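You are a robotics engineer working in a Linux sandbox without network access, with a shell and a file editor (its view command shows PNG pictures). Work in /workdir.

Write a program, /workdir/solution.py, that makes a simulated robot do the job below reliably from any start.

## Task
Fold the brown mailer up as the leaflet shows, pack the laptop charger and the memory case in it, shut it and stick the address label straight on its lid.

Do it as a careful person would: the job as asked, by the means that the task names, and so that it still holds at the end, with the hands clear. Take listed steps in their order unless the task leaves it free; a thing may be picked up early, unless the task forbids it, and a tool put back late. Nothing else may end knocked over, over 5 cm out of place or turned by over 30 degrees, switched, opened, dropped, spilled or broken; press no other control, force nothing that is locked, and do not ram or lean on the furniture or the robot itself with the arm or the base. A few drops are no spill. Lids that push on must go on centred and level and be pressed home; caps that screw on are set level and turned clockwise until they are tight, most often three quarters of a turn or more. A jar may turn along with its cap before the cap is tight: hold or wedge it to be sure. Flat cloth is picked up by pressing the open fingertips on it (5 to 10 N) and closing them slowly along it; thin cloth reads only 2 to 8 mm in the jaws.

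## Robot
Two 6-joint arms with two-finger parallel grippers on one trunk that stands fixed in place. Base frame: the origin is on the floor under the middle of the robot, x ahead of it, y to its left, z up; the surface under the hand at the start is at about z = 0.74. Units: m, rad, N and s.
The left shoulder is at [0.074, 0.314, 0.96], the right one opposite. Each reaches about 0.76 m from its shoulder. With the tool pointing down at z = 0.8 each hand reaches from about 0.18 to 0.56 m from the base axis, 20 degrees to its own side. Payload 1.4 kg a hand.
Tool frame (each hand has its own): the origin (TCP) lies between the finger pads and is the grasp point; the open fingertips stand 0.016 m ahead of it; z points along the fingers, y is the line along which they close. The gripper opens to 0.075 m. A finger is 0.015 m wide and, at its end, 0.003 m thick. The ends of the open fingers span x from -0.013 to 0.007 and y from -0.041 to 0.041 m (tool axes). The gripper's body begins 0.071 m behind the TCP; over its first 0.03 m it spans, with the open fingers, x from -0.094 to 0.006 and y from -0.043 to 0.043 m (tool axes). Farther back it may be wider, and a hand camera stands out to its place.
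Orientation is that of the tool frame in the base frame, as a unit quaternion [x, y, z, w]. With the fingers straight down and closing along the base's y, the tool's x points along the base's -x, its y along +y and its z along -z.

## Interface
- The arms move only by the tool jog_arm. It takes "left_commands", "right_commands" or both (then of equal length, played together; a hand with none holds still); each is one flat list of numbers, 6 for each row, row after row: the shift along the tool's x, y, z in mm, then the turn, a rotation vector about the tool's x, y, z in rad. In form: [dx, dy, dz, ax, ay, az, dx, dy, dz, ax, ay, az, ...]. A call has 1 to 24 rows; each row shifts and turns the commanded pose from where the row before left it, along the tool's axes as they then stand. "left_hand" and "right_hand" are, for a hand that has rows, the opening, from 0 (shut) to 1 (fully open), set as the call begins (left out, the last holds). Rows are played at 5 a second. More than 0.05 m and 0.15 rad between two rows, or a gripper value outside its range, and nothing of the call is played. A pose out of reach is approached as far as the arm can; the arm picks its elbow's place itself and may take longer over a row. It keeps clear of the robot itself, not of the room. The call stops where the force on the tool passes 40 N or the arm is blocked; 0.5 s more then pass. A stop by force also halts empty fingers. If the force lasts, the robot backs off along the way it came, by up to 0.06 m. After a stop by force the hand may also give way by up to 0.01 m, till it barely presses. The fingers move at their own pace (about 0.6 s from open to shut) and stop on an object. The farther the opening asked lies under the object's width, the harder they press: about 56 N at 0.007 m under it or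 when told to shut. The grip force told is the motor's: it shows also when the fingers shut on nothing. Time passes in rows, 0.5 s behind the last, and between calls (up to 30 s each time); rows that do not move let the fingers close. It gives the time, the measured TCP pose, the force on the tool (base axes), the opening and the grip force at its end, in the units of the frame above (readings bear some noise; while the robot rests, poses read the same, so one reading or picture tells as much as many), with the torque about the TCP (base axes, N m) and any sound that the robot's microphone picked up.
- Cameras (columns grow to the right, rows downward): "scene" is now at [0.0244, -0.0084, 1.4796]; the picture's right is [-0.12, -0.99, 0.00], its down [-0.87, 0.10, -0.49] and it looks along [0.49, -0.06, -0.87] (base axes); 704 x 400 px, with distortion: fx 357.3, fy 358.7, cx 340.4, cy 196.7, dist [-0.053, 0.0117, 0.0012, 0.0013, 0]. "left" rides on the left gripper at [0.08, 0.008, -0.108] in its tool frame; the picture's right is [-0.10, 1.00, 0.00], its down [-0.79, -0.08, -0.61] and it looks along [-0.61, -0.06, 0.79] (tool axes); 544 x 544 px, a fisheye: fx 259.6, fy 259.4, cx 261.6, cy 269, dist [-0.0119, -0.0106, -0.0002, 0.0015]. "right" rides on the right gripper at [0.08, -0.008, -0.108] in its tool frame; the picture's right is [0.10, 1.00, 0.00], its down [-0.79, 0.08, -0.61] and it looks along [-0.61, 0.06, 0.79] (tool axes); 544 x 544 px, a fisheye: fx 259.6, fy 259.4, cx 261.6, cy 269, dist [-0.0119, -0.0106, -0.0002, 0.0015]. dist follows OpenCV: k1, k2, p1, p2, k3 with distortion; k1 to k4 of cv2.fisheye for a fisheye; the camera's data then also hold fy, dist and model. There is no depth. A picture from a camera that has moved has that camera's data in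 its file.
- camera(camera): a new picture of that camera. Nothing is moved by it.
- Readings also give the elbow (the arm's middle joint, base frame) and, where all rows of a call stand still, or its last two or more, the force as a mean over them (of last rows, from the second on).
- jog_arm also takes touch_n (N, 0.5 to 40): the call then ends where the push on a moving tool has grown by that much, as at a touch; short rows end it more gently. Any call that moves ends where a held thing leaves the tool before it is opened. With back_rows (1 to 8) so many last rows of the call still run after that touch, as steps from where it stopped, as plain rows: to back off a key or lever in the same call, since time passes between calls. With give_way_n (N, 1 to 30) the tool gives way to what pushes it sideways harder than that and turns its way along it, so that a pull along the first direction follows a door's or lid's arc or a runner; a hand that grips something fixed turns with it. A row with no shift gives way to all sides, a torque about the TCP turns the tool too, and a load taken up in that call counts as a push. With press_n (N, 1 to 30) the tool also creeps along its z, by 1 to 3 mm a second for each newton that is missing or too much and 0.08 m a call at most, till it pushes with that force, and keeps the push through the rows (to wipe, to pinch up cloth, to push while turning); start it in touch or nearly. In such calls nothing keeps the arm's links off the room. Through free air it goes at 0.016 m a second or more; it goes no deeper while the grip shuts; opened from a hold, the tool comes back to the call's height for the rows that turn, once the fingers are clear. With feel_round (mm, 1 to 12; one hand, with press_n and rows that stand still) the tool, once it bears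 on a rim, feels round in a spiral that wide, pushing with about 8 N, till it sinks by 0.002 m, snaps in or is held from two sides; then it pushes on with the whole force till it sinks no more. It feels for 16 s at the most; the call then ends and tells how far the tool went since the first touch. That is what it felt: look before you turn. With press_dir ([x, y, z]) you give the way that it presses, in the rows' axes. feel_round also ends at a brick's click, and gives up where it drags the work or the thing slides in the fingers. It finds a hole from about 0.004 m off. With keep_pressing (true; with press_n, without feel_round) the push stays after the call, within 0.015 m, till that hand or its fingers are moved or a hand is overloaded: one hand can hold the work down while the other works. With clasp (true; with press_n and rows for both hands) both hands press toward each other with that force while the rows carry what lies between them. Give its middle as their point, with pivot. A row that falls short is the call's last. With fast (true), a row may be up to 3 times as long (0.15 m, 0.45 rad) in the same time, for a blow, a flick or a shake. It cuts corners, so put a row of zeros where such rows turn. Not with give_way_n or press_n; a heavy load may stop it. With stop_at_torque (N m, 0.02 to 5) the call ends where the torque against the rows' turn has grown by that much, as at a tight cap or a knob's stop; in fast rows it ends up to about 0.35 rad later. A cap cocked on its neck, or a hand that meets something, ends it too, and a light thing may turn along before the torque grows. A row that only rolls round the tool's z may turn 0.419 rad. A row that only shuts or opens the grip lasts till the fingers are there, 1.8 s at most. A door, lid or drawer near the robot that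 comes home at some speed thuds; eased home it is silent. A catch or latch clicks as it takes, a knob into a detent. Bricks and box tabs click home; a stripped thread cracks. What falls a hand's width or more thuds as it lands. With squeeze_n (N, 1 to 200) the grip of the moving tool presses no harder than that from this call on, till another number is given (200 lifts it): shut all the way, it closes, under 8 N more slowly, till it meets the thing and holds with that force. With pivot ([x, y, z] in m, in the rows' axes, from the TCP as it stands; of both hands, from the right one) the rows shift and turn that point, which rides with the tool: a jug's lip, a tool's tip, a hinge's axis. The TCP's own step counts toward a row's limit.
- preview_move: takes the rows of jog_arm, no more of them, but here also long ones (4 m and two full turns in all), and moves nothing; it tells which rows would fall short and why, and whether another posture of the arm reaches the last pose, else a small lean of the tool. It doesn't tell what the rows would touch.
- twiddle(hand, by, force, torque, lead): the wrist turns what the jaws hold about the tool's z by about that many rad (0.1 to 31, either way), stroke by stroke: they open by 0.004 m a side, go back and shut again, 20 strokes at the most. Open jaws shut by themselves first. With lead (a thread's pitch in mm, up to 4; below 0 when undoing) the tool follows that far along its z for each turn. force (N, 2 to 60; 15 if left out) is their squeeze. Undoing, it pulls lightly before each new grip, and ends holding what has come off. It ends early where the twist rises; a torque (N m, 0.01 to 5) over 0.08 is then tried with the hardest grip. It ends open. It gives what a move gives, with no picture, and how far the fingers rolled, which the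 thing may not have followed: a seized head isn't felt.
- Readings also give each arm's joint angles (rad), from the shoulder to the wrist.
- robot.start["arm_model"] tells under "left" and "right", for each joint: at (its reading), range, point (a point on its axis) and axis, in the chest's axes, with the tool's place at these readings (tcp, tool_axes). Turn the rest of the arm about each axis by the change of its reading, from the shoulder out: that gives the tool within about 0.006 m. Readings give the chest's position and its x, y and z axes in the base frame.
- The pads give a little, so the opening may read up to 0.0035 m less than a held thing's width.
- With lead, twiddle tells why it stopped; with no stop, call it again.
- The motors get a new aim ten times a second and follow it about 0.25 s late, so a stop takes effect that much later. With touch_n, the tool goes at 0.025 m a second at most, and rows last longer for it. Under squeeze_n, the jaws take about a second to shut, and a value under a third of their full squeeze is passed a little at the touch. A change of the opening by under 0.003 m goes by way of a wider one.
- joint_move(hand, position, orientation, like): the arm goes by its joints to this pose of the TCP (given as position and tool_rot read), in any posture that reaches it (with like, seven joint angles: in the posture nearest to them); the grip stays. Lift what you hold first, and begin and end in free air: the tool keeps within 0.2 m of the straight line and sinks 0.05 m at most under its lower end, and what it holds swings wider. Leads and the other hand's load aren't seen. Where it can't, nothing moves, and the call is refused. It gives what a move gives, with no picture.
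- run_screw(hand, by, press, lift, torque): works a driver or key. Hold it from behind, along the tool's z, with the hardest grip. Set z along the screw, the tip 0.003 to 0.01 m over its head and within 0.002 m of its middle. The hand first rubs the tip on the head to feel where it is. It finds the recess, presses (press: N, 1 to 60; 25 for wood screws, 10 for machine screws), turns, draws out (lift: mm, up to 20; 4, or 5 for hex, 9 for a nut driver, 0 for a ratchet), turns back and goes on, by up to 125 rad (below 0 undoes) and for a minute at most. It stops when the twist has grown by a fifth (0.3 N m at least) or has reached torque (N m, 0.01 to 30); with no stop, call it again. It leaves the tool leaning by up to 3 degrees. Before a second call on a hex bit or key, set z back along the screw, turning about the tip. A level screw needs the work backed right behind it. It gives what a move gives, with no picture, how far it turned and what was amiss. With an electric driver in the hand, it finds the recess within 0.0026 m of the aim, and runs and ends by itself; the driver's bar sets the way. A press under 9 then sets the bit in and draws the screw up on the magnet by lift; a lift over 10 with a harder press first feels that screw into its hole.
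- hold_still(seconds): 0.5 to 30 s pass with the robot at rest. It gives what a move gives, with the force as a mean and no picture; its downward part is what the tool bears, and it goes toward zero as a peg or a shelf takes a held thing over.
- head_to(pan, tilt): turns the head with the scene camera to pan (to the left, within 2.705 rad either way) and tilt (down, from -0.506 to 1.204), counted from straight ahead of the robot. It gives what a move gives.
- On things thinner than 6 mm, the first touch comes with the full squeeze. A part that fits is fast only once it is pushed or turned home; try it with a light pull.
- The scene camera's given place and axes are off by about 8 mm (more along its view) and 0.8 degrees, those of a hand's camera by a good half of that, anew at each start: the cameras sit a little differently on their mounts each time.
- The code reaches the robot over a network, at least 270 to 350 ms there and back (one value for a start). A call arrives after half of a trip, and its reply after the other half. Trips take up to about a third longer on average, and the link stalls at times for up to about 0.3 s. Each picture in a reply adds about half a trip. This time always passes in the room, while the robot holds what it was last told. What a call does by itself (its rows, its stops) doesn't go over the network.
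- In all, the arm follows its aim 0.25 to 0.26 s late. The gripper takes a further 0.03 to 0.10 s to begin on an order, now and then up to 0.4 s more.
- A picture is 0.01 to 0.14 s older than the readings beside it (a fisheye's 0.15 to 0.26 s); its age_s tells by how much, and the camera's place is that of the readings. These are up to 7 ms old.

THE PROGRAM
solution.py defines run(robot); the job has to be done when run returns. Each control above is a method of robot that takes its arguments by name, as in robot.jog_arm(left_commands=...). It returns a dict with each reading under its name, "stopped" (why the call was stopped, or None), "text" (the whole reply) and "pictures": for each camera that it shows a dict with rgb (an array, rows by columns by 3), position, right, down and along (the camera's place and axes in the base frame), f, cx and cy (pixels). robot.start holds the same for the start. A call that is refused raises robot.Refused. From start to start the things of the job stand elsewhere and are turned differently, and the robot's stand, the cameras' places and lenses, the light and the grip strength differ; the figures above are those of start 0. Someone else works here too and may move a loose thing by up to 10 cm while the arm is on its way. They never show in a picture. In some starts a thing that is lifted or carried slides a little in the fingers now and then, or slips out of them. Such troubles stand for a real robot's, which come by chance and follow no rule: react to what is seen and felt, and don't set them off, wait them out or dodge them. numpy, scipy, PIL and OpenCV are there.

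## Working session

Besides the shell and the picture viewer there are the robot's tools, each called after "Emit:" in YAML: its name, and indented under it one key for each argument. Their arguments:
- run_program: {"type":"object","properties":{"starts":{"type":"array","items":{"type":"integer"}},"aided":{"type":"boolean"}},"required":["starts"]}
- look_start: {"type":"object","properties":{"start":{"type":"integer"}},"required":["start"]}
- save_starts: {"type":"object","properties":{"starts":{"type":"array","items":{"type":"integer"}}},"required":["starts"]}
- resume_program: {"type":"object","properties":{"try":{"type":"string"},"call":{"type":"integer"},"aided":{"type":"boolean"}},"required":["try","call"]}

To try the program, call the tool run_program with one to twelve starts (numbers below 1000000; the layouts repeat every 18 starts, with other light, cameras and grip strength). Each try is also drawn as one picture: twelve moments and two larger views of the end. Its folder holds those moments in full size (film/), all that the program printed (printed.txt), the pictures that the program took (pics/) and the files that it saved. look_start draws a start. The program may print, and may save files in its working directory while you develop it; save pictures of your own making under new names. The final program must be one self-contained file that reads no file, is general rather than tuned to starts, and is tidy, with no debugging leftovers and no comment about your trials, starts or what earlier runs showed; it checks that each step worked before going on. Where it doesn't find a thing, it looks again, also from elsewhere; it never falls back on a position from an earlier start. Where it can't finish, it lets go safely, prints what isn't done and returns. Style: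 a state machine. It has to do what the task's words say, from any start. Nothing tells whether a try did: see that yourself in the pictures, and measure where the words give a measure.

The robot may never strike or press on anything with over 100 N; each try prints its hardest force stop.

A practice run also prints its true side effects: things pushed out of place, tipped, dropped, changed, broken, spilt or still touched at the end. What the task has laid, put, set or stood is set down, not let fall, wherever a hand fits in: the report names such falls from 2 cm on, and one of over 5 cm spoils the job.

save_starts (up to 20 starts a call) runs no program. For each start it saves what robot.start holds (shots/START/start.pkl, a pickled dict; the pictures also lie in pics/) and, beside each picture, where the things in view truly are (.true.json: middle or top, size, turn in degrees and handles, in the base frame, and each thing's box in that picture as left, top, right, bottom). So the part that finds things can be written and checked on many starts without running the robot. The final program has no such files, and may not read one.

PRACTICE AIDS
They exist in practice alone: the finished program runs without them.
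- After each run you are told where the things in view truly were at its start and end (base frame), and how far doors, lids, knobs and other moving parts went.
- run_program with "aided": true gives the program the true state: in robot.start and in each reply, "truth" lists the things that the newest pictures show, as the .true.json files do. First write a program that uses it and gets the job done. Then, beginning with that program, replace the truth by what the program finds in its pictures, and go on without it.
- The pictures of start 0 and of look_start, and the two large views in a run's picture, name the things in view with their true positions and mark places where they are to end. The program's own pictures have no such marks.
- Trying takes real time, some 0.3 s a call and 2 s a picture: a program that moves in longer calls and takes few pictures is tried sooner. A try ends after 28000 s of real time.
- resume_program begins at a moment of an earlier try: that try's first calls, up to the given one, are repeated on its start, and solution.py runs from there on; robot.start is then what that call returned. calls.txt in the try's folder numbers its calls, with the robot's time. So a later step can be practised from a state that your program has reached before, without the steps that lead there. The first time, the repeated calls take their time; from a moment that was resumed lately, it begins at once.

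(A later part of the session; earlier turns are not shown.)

```bash
cd /workdir; cat build.sh; wc -l dev/*.py; cat dev/all.py dev/x.py; cat dev/job.py
```

```text
cd /workdir/dev; cat base.py blank.py shape.py things.py arm.py rig.py place.py look.py fold.py pack.py lid.py label.py job.py dbg.py "$@" > ../solution.py; python3 -m py_compile ../solution.py
     2 dev/all.py
   143 dev/arm.py
   179 dev/base.py
   129 dev/blank.py
    93 dev/dbg.py
    56 dev/exp1.py
    33 dev/exp2.py
    32 dev/exp3.py
    17 dev/exp4.py
    11 dev/exp5.py
     9 dev/exp6.py
    12 dev/exp7.py
     7 dev/exp8.py
   233 dev/fold.py
   300 dev/job.py
   128 dev/label.py
   156 dev/lid.py
   124 dev/look.py
   158 dev/pack.py
    80 dev/place.py
   140 dev/rig.py
   203 dev/shape.py
    92 dev/things.py
    32 dev/truth.py
     3 dev/x.py
  2372 total
RESUME = None; PICS = None
def go(rig): work(rig, survey)
RESUME = '/workdir/runs/067_start*/cp_label1.pkl'; PICS = 'hand'
def go(rig):
    label(rig)


# ---------------------------------------------------------------- the job, state by state
# Each state goes by what was last seen: it names the next state if its part is done, or else has one try at it.
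LEFT, RIGHT = HANDS


def off_by(pose, goal):
    """How far (mm) and by what turn (degrees) a pose on the table is off the goal."""
    d = inv(goal) @ pose
    return 1000 * np.abs(d[:2, 3]).max(), abs(yaw_of(d))


def bring(rig, goal, shift=12, turn=4):
    """Slides the mailer to the goal, unless it is there within so many mm and degrees."""
    for _ in range(4):
        if (np.array(off_by(rig.box, goal)) < (shift, turn)).all():
            return
        if rig.folds["F"] > 70:
            ready(rig, [LEFT])
            hold_wall(rig, LEFT, goal, 0)
            release_wall(rig, LEFT)
        else:
            drag(rig, goal, 35 if rig.folds["B"] < 20 else -5)
        look(rig)
    if max(off_by(rig.box, goal)) > 25:
        raise Trouble("the mailer does not slide into place")


def survey(rig):
    """Finds the blank and the feeder, and picks a place to work: in reach of both hands and clear of the feeder."""
    find_mailer(rig)
    rig.seen = sight(rig)
    locate(rig, LABEL)
    rig.place = frame([0.357, np.clip(rig.things[LABEL][1, 3] + 0.335, 0.02, 0.06), TABLE], rz(-90))
    return learn_hands


def learn_hands(rig):
    look(rig)
    bring(rig, frame([rig.place[0, 3], np.clip(rig.box[1, 3], -0.09, rig.place[1, 3]), TABLE], rz(-90)), 20, 6)
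    calibrated = calibrate_hands(rig)
    park(rig)
    picture = rig.picture("scene")
    unmoved = calibrated and max(off_by(find_blank(picture), rig.box)) < 30
    return lay_ready if unmoved and settle_camera(rig, picture, (0.3, 0.3, 0.1)) else learn_hands


def stage(rig, k):
    return rig.place @ frame([*np.array(STAGES[k]) / 1000, 0])


def staged(rig, name, k):
    shift, turn = off_by(rig.things[name], stage(rig, k))
    return shift < 16 and min(turn, 180 - turn) < 14


def lay_ready(rig):
    """Lays both items beside the work place, out of the hands' way."""
    find_items(rig)
    plans = []
    for order in ((CHARGER, CASE), (CASE, CHARGER)):
        for k, name in enumerate(order):
            other = order[1 - k]
            room = gap(stage(rig, k), (110, 70, 0), rig.things[other], SIZE[other])
            way = sum(np.linalg.norm((rig.things[n] - stage(rig, j))[:2, 3]) for j, n in enumerate(order))
            if not staged(rig, name, k):
                plans.append((way + 0.05 * max(0, 5 - room), name, k))
            elif staged(rig, other, 1 - k):
                return nick_strips
    _, name, k = min(plans)
    move_item(rig, name, stage(rig, k))
    return lay_ready


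def nick_strips(rig):
    """Starts the creases of the flat panels that a finger has to get under later."""
    hand = next((h for h in HANDS if rig.folds[h[0] + "i"] < 8), None)
    if hand is None:
        return nick_wing
    bring(rig, rig.place)
    nick(rig, hand, (230, 0), -90, 0, 65)
    look(rig, {hand[0] + "i": (0, 40)})
    return nick_strips


def nick_wing(rig):
    if rig.folds["lw"] > 11:
        return nick_front
    bring(rig, rig.place)
    nick(rig, LEFT, (142, 196), -90, 0, 57, lean=34)
    look(rig, dict(lw=(0, 45)))
    return nick_wing


def nick_front(rig):
    if rig.folds["F"] > 16:
        return back_wall
    bring(rig, frame([0.013, 0, 0]) @ rig.place, 7)
    nick(rig, LEFT, (50, -124.5), 0, -90, 65, 24)
    look(rig, dict(F=(0, 45)))
    return nick_front


def back_wall(rig):
    if rig.folds["B"] > 66:
        return front_wall
    bring(rig, rig.place, 14, 5)
    ready(rig)
    raise_back(rig, LEFT)
    look(rig, dict(B=(0, 95), L=(-22, 8)))
    return back_wall


def front_wall(rig):
    if rig.folds["F"] > 75:
        return ears
    if rig.folds["F"] <= 16:
        return nick_front
    bring(rig, rig.place, 20, 8)
    ready(rig)
    raise_front(rig, LEFT, rig.folds["F"])
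    look(rig, dict(F=(0, 95)))
    return front_wall


def open_side(rig):
    """The hand whose side wall is to be folded next."""
    return next((h for h in HANDS if not rolled(rig.folds, h[0])), None)


def ears(rig):
    hand = open_side(rig)
    if hand is None:
        return pack
    if min(rig.folds[hand[0] + "fe"], rig.folds[hand[0] + "be"]) > 65:
        return side_wall
    bring(rig, rig.place, 20, 7)
    ready(rig)
    hold_middle(rig, OTHER[hand])
    turn_ears(rig, hand)
    if hand == LEFT:
        straighten_walls(rig, hand)
    let_go(rig, OTHER[hand], 130)
    look(rig, {hand[0] + "fe": (0, 98), hand[0] + "be": (0, 98)})
    return ears


def side_wall(rig):
    hand = open_side(rig)
    bring(rig, rig.place, 20, 7)
    ready(rig)
    hold_middle(rig, OTHER[hand])
    roll_side(rig, hand, rig.folds[hand[0] + "i"] > 45)
    let_go(rig, OTHER[hand], 130)
    look(rig, {hand[0] + "o": (0, 90), hand[0] + "t": (0, 84), hand[0] + "i": (0, 102)})
    return ears


def pack(rig):
    find_items(rig)
    for name, other in ((CHARGER, CASE), (CASE, CHARGER)):
        if in_box(rig.box, rig.things[name], name):
            continue
        turn = off_by(rig.things[name], rig.box)[1]
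        if min(turn, 180 - turn) < 40 and -0.34 < apply(inv(rig.box), rig.things[name][:3, 3])[0] < -0.17:
            pack_item(rig, name)
        else:
            spots = stage(rig, 0), stage(rig, 1)
            move_item(rig, name, max(spots, key=lambda spot: gap(spot, SIZE[name], rig.things[other], SIZE[other])))
        return pack
    return wings


def wings(rig):
    hand = next((h for h in HANDS if rig.folds[h[0] + "w"] < 84), None)
    if hand is None:
        return flap
    wing = hand[0] + "w"
    ready(rig)
    hold_wall(rig, OTHER[hand], rig.place)
    if rig.folds[wing] < 40:
        bend_wing(rig, hand, rig.folds[wing])
    look(rig, {wing: (0, 97), "L": (-20, 10)}, hands=[hand])
    if rig.folds[wing] > 35:
        ready(rig, [hand])
        flatten_wing(rig, hand)
    release_wall(rig, OTHER[hand])
    look(rig, {wing: (0, 97), "L": (-20, 10)})
    return wings


def flap(rig):
    if rig.folds["T"] > 36:
        return shut
    ready(rig)
    hold_wall(rig, LEFT, rig.place)
    bend_flap(rig, RIGHT)
    release_wall(rig, LEFT)
    look(rig, dict(T=(0, 56), L=(-14, 1)))
    return flap


def shut(rig):
    if rig.rise < 6:
        return fetch_label
    if rig.rise > 75:
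        bring(rig, rig.place, 20, 7)
    ready(rig)
    if not hold_rim(rig, LEFT):
        let_go(rig, LEFT, 90)
        look(rig)
        return shut
    if rig.rise > 75:
        bend_lid(rig, RIGHT)
        look(rig, AJAR, hands=[RIGHT])
        ready(rig, [RIGHT])
    tuck_flap(rig, RIGHT)
    look(rig, SHUT, AJAR)
    return shut


def fetch_label(rig):
    """Turns the box so that the hand can lay the label on it, and takes the label."""
    locate(rig, LABEL)
    ready(rig)
    way = [(-69, 0), (-44, 0), (-5, 95)]
    sides = [c for c in (0, 180) if reach(rig.arms[RIGHT], [by_end(rig.things[LABEL], y, z, c, 42) for y, z in way], 0.05) is not None]
    rig.grip_side = (sides + [0])[0]
    say('camera', sides)
    goal = frame([0.415, rig.place[1, 3], TABLE], rz(-75 if rig.grip_side == 0 else -60))
    if (np.array(off_by(rig.box, goal)) > (20, 7)).any() and rig.tries[fetch_label] < 3:
        push_box(rig, goal)
    elif take_label(rig, rig.grip_side, min(11 + rig.tries[fetch_label], 16)):
        return stick_label
    else:
        rig.move({RIGHT: [rig.arms[RIGHT].goal]}, grip={RIGHT: 0.03}, rest=2)
    look(rig, SHUT, AJAR)
    return fetch_label if rig.rise < 6 else shut


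def stick_label(rig):
    lane = aim_label(rig, rig.grip_side)
    lay_label(rig, lane, rig.grip_side)
    free_label(rig, lane, rig.grip_side)
    rig.things[LABEL] = rig.box @ frame([SPOT / 1000, 0, LID_TOP / 1000])
    look(rig, SHUT)
    if not see_label(rig):
        raise Trouble("the label is not on the lid")
    return rub_down


def rub_down(rig):
    ready(rig)
    rub_label(rig)
    look(rig, SHUT, AJAR)
    if not see_label(rig) or off_by(rig.things[LABEL], rig.box)[1] > 8:
        raise Trouble("the label does not lie straight on the lid")
    if rig.rise > 6:
        raise Trouble("the lid has come open")
    return None


# The states in their order: how often each may come up, and what is missing until it is through.
STATES = {survey: (1, "finding the things"), learn_hands: (3, "calibrating the hands"), lay_ready: (12, "laying the items ready"),
          nick_strips: (9, "creasing the side strips"), nick_wing: (6, "creasing the left wing"),
          nick_front: (9, "creasing the front wall"), back_wall: (8, "raising the back wall"),
          front_wall: (8, "raising the front wall"), ears: (18, "turning the ears in"), side_wall: (8, "rolling the side walls"),
          pack: (12, "packing the charger and the memory case"), wings: (7, "folding the lid's wings"),
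          flap: (4, "folding the tuck flap"), shut: (7, "shutting the lid"), fetch_label: (7, "taking the label"),
          stick_label: (1, "sticking the label on"), rub_down: (1, "rubbing the label down")}


def withdraw(rig):
    """Sets down what a hand holds, lets go and takes both hands away."""
    for hand, arm in rig.arms.items():
        arm.rest()
        if arm.width > 0.03 and arm.squeeze > 10:
            rig.move({hand: [frame([0, 0, TABLE + 0.02 - arm.goal[2, 3]]) @ arm.goal]}, speed=0.05, touch_n=12)
        rig.move({hand: [arm.goal]}, grip={hand: arm.width + 0.008}, rest=2)
        let_go(rig, hand, 80)
    park(rig)


def work(rig, state):
    """Goes through the states from this one on. Where one does not succeed, it lets go and tells what is not done."""
    try:
        while state:
            rig.tries[state] += 1
            if rig.tries[state] > STATES[state][0]:
                raise Trouble(f"{STATES[state][1]} does not succeed")
            mark(rig, state.__name__ + str(rig.tries[state]))
            state = state(rig)
        print("The mailer is folded, packed, shut and labelled.")
    except (Trouble, rig.robot.Refused) as trouble:
        say('Trouble:', traceback.format_exc()[-500:])
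        missing = [what for _, what in list(STATES.values())[list(STATES).index(state):]]
        print(f"Stopped: {trouble}. Not done: {'; '.join(missing)}.")
        with suppress(Trouble, rig.robot.Refused):
            withdraw(rig)
```

```bash
cd /workdir; cat dev/lid.py dev/label.py
```

```text
# ---------------------------------------------------------------- the lid
def on_lid(rise, s, x, depth=0.0):
    """The place s along the lid when it stands at that angle over the box, and so far off its inner face."""
    c, n = cs(rise)
    return np.array([x, 68 - s * c - depth * n, 64 + s * n - depth * c])


def on_wing(rise, angle, s, r, off=0.0):
    c, n = cs(angle)
    return on_lid(rise, s, 87.3 + r * c + off * n, r * n - off * c)


def on_flap(rise, angle, x, r, off=0.0):
    c, n = cs(angle)
    return on_lid(rise, 119.7 + r * c + off * n, x, r * n - off * c)


def by_wall(rig, hand, z):
    return rig.at(hand, on_wall(-1, 58, 85, z, 0), rx(5) @ facing(0, 30))


def hold_wall(rig, hand, goal=None, force=12):
    """Pinches the front wall, slides the box to the goal and presses it to the table."""
    rig.move({hand: [by_wall(rig, hand, z) for z in (115, 75, 44)]}, grip={hand: 0.036}, speed=0.15)
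    rig.move({hand: [by_wall(rig, hand, 44)]}, grip={hand: 0}, rest=2)
    if goal is not None:
        rig.box = goal
        rig.move({hand: [by_wall(rig, hand, 44)]}, speed=0.05)
    bear_down(rig, hand, force)
    show(rig, 'wall held', hand)


def release_wall(rig, hand):
    rig.move({hand: [rig.arms[hand].true_pose()]})
    rig.move({hand: [rig.arms[hand].true_pose()]}, grip={hand: 0.03}, rest=1)
    rig.move({hand: [by_wall(rig, hand, 80), by_wall(rig, hand, 115), stand_by(rig, hand)]})


def bend_wing(rig, hand, start=0):
    def pose(angle, r=24, s=72):
        return rig.at(hand, on_wing(96, angle, s, r), rx(-6) @ rz(-angle) @ facing(0, 45))

    rig.move({hand: [pose(start, 105, 140), pose(start, 60, 108), pose(start)]}, grip={hand: 0.075})
    rig.move({hand: [pose(start)]}, grip={hand: 0}, rest=3)
    show(rig, 'wing held', hand, pic=True)
    rig.move({hand: [pose(a) for a in np.linspace(start, 108, 10)]}, speed=0.1)
    show(rig, 'wing bent', hand, pic=True)
    rig.move({hand: [pose(a) for a in (95, 80, 65, 52)]}, speed=0.1)
    rig.move({hand: [pose(52)]}, grip={hand: 0.04}, rest=1)
    rig.move({hand: [pose(52, 60, 108), pose(45, 95, 130)]})
    show(rig, 'wing done', hand)


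def bend_flap(rig, hand):
    def pose(rise, angle, r=28):
        return rig.at(hand, on_flap(rise, angle, 50 + 0.8 * (r - 28), r), rx(90 - rise + angle) @ facing(0, 48))

    rig.move({hand: [rig.at(hand, (170, 0, 260), facing(0, 40)), pose(96, 0, 85), pose(96, 0)]}, grip={hand: 0.075})
    rig.move({hand: [pose(96, 0)]}, grip={hand: 0}, rest=3)
    show(rig, 'flap held', hand, pic=True)
    rig.move({hand: [pose(96 + a / 8, a) for a in np.linspace(0, 112, 10)]}, speed=0.1)
    show(rig, 'flap bent', hand, pic=True)
    rig.move({hand: [pose(105, a) for a in (100, 85, 70, 56)]}, speed=0.1)
    rig.move({hand: [pose(105, 56)]}, grip={hand: 0.04}, rest=1)
    rig.move({hand: [pose(105, 56, 85), stand_by(rig, hand)]})
    show(rig, 'flap done', hand)


def flatten_wing(rig, hand):
    """With one finger behind the lid, the other sweeps the wing in; pinched flat, it springs back to stand square."""
    def pose(tip, width, force=0.0):
        return rig.at(hand, tip, rx(-6) @ facing(0, 65), width / 2, (-force, 0, 0))

    rise = rig.rise

    def step(angle, width, force=0.0, r=38):
        rig.move({hand: [pose(on_wing(rise, angle, 72, r, 3), width, force)]}, grip={hand: width / 1000}, speed=0.08)

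    rig.move({hand: [pose(on_lid(rise, 100, 190, 26), 56), pose(on_lid(rise, 72, 150, 22), 56)]}, grip={hand: 0.056})
    show(rig, 'beside', hand, pic=True)
    step(55, 56, 0, 28)
    step(85, 56, 3, 32)
    show(rig, 'square', hand)
    for angle, width, force in ((110, 56, 4.5), (128, 46, 4.5), (145, 30, 3.5), (160, 17, 2)):
        step(angle, width, force)
    rig.move({hand: [pose(on_lid(rise, 72, 52, 0), 0)]}, grip={hand: 0}, rest=4)
    show(rig, 'flat', hand, pic=True)
    for angle, width in ((150, 28), (120, 48)):
        step(angle, width)
    rig.move({hand: [pose(on_lid(rise, 72, 110, 36), 56), pose(on_lid(rise, 100, 190, 36), 56), stand_by(rig, hand)]}, grip={hand: 0.056}, speed=0.15)
    show(rig, 'flattened', hand, pic=True)


def hold_rim(rig, hand, x=95):
    """Both fingertips press on the top of a side wall, with the whole hand clear of the lid's way. Tells whether they stay there."""
    def pose(z):
        return rig.at(hand, (x, -8, z), facing(0, 56), point=CORNER)

    rig.move({hand: [pose(100)]}, grip={hand: 0.07})
    rig.move({hand: [pose(z) for z in (78, 72, 68, 65, 63)]}, speed=0.1)
    show(rig, 'rim', hand, pic=True)
    bear_down(rig, hand, 18)
    show(rig, 'rim held', hand, pic=True)
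    return rig.tip(hand, point=CORNER)[2] > 55


def bend_lid(rig, hand):
    """Creases the lid's hinge, so that the lid leans over the box by itself."""
    def pose(rise, s=104, force=0.0):
        return rig.at(hand, on_lid(rise, s, -10, -6), facing(0, 38, 0), push=force * (on_lid(rise, 0, 0, 1) - on_lid(rise, 0, 0)))

    rig.move({hand: [rig.at(hand, (150, 20, 260), facing(0, 38)), pose(100, 190), pose(114, 150), pose(116)]}, grip={hand: 0})
    show(rig, 'behind', hand, pic=True)
    rig.move({hand: [pose(a, force=(100 - a) / 40) for a in (100, 85, 70)]}, speed=0.08)
    show(rig, 'lid 70', hand, OTHER[hand])
    rig.move({hand: [pose(a, force=(100 - a) / 40) for a in (55, 40, 28)]}, speed=0.08)
    show(rig, 'lid bent', hand, OTHER[hand], pic=True)
    rig.move({hand: [pose(a) for a in (45, 60, 75, 88)] + [pose(85, 170)]}, speed=0.15)
    show(rig, 'lid done', hand, pic=True)


def tuck_flap(rig, hand):
    """One fingertip bends the flap in behind the front wall while the other bears the lid down."""
    def fingers(rise, angle):
        """The tips' places on the flap and on the lid, whose hinge has come forward with the back wall."""
        return on_flap(rise, angle, -15, 42, 1.5) - [0, 7, 0], on_lid(rise, 70, -15, -1.5) - [0, 7, 0]

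    def on_flap_alone(rise, angle, force=0.0, lift=0):
        return rig.at(hand, fingers(rise, angle)[0] + [0, 0, lift], facing(0, 30), 35, (0, 0, -force), CORNER)

    def astride(rise, angle):
        front, rear = fingers(rise, angle)
        width, lean = np.linalg.norm(rear - front), np.degrees(np.arctan2(*(rear - front)[[2, 1]]))
        rig.follow(hand, rig.at(hand, front, rx(lean) @ facing(0, 30), width / 2, point=CORNER), grip={hand: width / 1000}, speed=0.06)
        show(rig, f'{rise} {angle} {front} {rig.tip(hand, width / 2, CORNER)}', hand)

    def on_top(rise, lean, force):
        return rig.at(hand, fingers(rise, 0)[1], rx(lean) @ facing(0, 30), -37.5, (0, 0, -force), CORNER)

    rig.move({hand: [on_flap_alone(rig.rise, 50, lift=40)]}, grip={hand: 0.07})
    show(rig, 'above', hand, pic=True)
    rig.move({hand: [on_flap_alone(*step) for step in ((rig.rise, 50), (58, 55, 0.5), (48, 64, 1.0))]}, speed=0.08)
    show(rig, 'lowered', hand)
    for step in ((45, 80), (43, 94), (42, 107), (41, 109), (39, 109), (31, 107), (24, 106)):
        astride(*step)
    rig.move({hand: [on_top(19, 12, 2.5)]}, grip={hand: 0.066}, speed=0.06)
    show(rig, 'eased', hand, pic=True)
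    rig.move({hand: [on_top(15, 3, 3), on_top(8, 0, 4)]}, grip={hand: 0.075}, speed=0.06)
    show(rig, 'down', hand, pic=True)
    let_go(rig, OTHER[hand], 60)
    rig.move({hand: [on_top(0, 0, 8)]}, speed=0.06, rest=5)
    show(rig, 'shut', hand, pic=True)
    let_go(rig, hand, 60)
    show(rig, 'off', hand, pic=True)


# ---------------------------------------------------------------- the label
LID_TOP = 64
SPOT = 18       # the leaflet has the label this far right of the lid's middle
DROOP = 11      # by so many degrees the held label hangs below the line of the fingers


def push_box(rig, goal):
    """Two fingertips on the front wall slide the shut box to the goal."""
    start = rig.box

    def poses(box, y, z):
        rig.box = box
        return {h: rig.at(h, (78, y, z), facing(0, 30)) for h in HANDS}

    def go(steps, **options):
        rig.move({h: [step[h] for step in steps] for h in HANDS}, **options)

    go([poses(start, -88, 110), poses(start, -88, 30)], grip=dict.fromkeys(HANDS, 0))
    go([poses(blend(start, goal, s), -71, 30) for s in np.linspace(0, 1, 4)], speed=0.06)
    go([poses(goal, -88, 30), poses(goal, -88, 110), {h: stand_by(rig, h) for h in HANDS}])


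def by_end(base, y, z, camera, pitch):
    """The pose with the fingertips at that place on a frame's y axis, pointing along it and down by the pitch."""
    return base @ frame([0, y / 1000, z / 1000], facing(camera, 0, 90 - pitch)) @ frame(-TIP)


def take_label(rig, camera, pinch, pitch=42):
    """Pinches so many mm of the label's free end and peels it off the feeder. Tells whether it came off."""
    hand, grasp = "right", pinch - SIZE[LABEL][1] / 2

    def pose(along, z):
        return by_end(rig.things[LABEL], grasp + along, z, camera, pitch)

    for _ in range(3):
        rig.move({hand: [pose(-25, 60)]}, grip={hand: 0.03}, rest=1)
        rig.arms[hand].hangs_free()
        shift = look_closely(rig, hand, LABEL)
        if shift is None or shift < 12:
            break
    if shift is None:
        return False
    rig.move({hand: [pose(-25, 1)]}, speed=0.1)
    rig.move({hand: [pose(0, 1)]}, speed=0.05)
    show(rig, 'at label', hand)
    rig.move({hand: [pose(0, 1)]}, grip={hand: 0}, rest=3)
    show(rig, 'pinched', hand)
    rig.move({hand: [pose(39, 95)]}, speed=0.04, carrying=True, rest=1)
    rig.arms[hand].hangs_free()
    show(rig, 'peeled', hand); lab(rig)
    shift = look_closely(rig, hand, LABEL)
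    return shift is None or shift > 15


def aim_label(rig, camera, pitch=18):
    """Shows the held label to the scene camera. Gives the lane for the hand that puts the label straight on its spot."""
    lane = rig.box @ frame([SPOT / 1000, 0, 0])
    rig.move({"right": [by_end(lane, -45, LID_TOP + 95, camera, pitch)]}, carrying=True, rest=3)
    held = lane @ frame([0, -0.045, (LID_TOP + 95) / 1000], rx(-pitch - DROOP)) @ frame([0, 0.045, 0])
    picture, view, hidden = sight(rig)
    fit = fit_thing(picture, view, colours(picture, view, hidden), LABEL, held, [0], hidden)
    slip = frame([0, 0.045, 0]) @ inv(held) @ fit.pose @ frame([0, -0.045, 0])
    say('in hand', fit.quality, slip[:2, 3] * 1000, yaw_of(slip)); lab(rig)
    if fit.quality < 0.3:
        return lane
    return lane @ frame(R=rz(-yaw_of(slip))) @ frame([-(inv(held) @ fit.pose)[0, 3], 0, 0])


def lay_label(rig, lane, camera, pitch=30, free=110):
    """Sets the far end down at the hinge and swings the held end down onto the lid."""
    def pose(slope, lift=0):
        c, n = cs(slope)
        return by_end(lane, 57 - free * c, LID_TOP + free * n + lift, camera, pitch)

    rig.move({"right": [pose(pitch + DROOP, 30), pose(pitch + DROOP, 8)]}, carrying=True)
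    rig.move({"right": [pose(pitch + DROOP, -3)]}, speed=0.03, carrying=True)
    rig.move({"right": [pose(a, -2) for a in np.linspace(pitch + DROOP, 4.5, 6)]}, speed=0.05, carrying=True)
    show(rig, 'laid', "right", pic=True); lab(rig)


def free_label(rig, lane, camera, pitch=30):
    """One hand pins the label down while the other opens and peels its finger off the glue."""
    def pin(y, z, force=0):
        return rig.at("left", (-SPOT, y, LID_TOP + z), facing(0, 35), push=(0, 0, -force), point=CORNER)

    rig.move({"left": [pin(30, 40)]}, grip={"left": 0})
    rig.move({"left": [pin(30, 8), pin(30, 0), pin(30, 0, 5)]}, speed=0.06)
    rig.move({"left": [pin(30, 6), pin(-10, 8), pin(-10, 0), pin(-10, 0, 6)]}, speed=0.06)
    show(rig, 'pinned', "left", pic=True); lab(rig)
    rig.move({"right": [by_end(lane, -51, LID_TOP + 10, camera, pitch)]}, grip={"right": 0.008}, rest=2)
    show(rig, 'opened', "right", pic=True); lab(rig)
    rig.move({"right": [by_end(lane, -60, LID_TOP + 12, camera, pitch), by_end(lane, -80, LID_TOP + 16, camera, pitch)]}, speed=0.03)
    show(rig, 'drawn', "right", pic=True); lab(rig)
    rig.move({"right": [by_end(lane, -80, LID_TOP + 60, camera, pitch), stand_by(rig, "right")]})
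    let_go(rig, "left", 40)
    rig.move({"left": [stand_by(rig, "left")]})


def rub_label(rig):
    """One hand holds the lid. Lane by lane, the other's fingertips press on the label's middle and spread to its edges."""
    hand, spot = "right", inv(rig.box) @ rig.things[LABEL]

    def pose(y, z, force=0):
        tip = 1000 * apply(spot, [0, y / 1000, 0])
        return rig.at(hand, (tip[0], tip[1], LID_TOP + z), rz(yaw_of(spot)) @ facing(-90, 0, 22), push=(0, 0, -force), point=CORNER)

    rig.move({"left": [rig.at("left", (66, 0, LID_TOP + 40), facing(0, 45), point=CORNER)]}, grip={"left": 0})
    rig.move({"left": [rig.at("left", (66, 0, LID_TOP + z), facing(0, 45), point=CORNER) for z in (12, 5, 0, -2)]}, speed=0.08)
    bear_down(rig, "left", 12)
    show(rig, 'lid held', "left")
    rig.move({hand: [pose(0, 60)]}, grip={hand: 0})
    for y in (0, 13, 26, 39, 51, -13, -26, -39, -51):
        rig.move({hand: [pose(y, 10), pose(y, 10), pose(y, 10), pose(y, 3), pose(y, -1), pose(y, -1, 6)]}, grip={hand: 0.004}, speed=0.1)
        rig.move({hand: [pose(y, -1, 6)] * 5 + [pose(y, 0), pose(y, 10)]}, grip={hand: 0.068}, speed=0.1)
    rig.move({hand: [pose(0, 60), stand_by(rig, hand)]})
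    let_go(rig, "left", 60)


def see_label(rig):
    """Finds the label on the lid. Tells whether it lies there."""
    picture, camera, hidden = rig.seen
    spot = rig.box @ frame([SPOT / 1000, 0, LID_TOP / 1000])
    fit = fit_thing(picture, camera, colours(picture, camera, hidden), LABEL, spot, [-20, 0, 20], hidden)
    rig.things[LABEL] = fit.pose
    say('on lid', fit.quality, (inv(rig.box) @ fit.pose)[:2, 3] * 1000, yaw_of(inv(rig.box) @ fit.pose)); lab(rig)
    return fit.quality > 0.3
```

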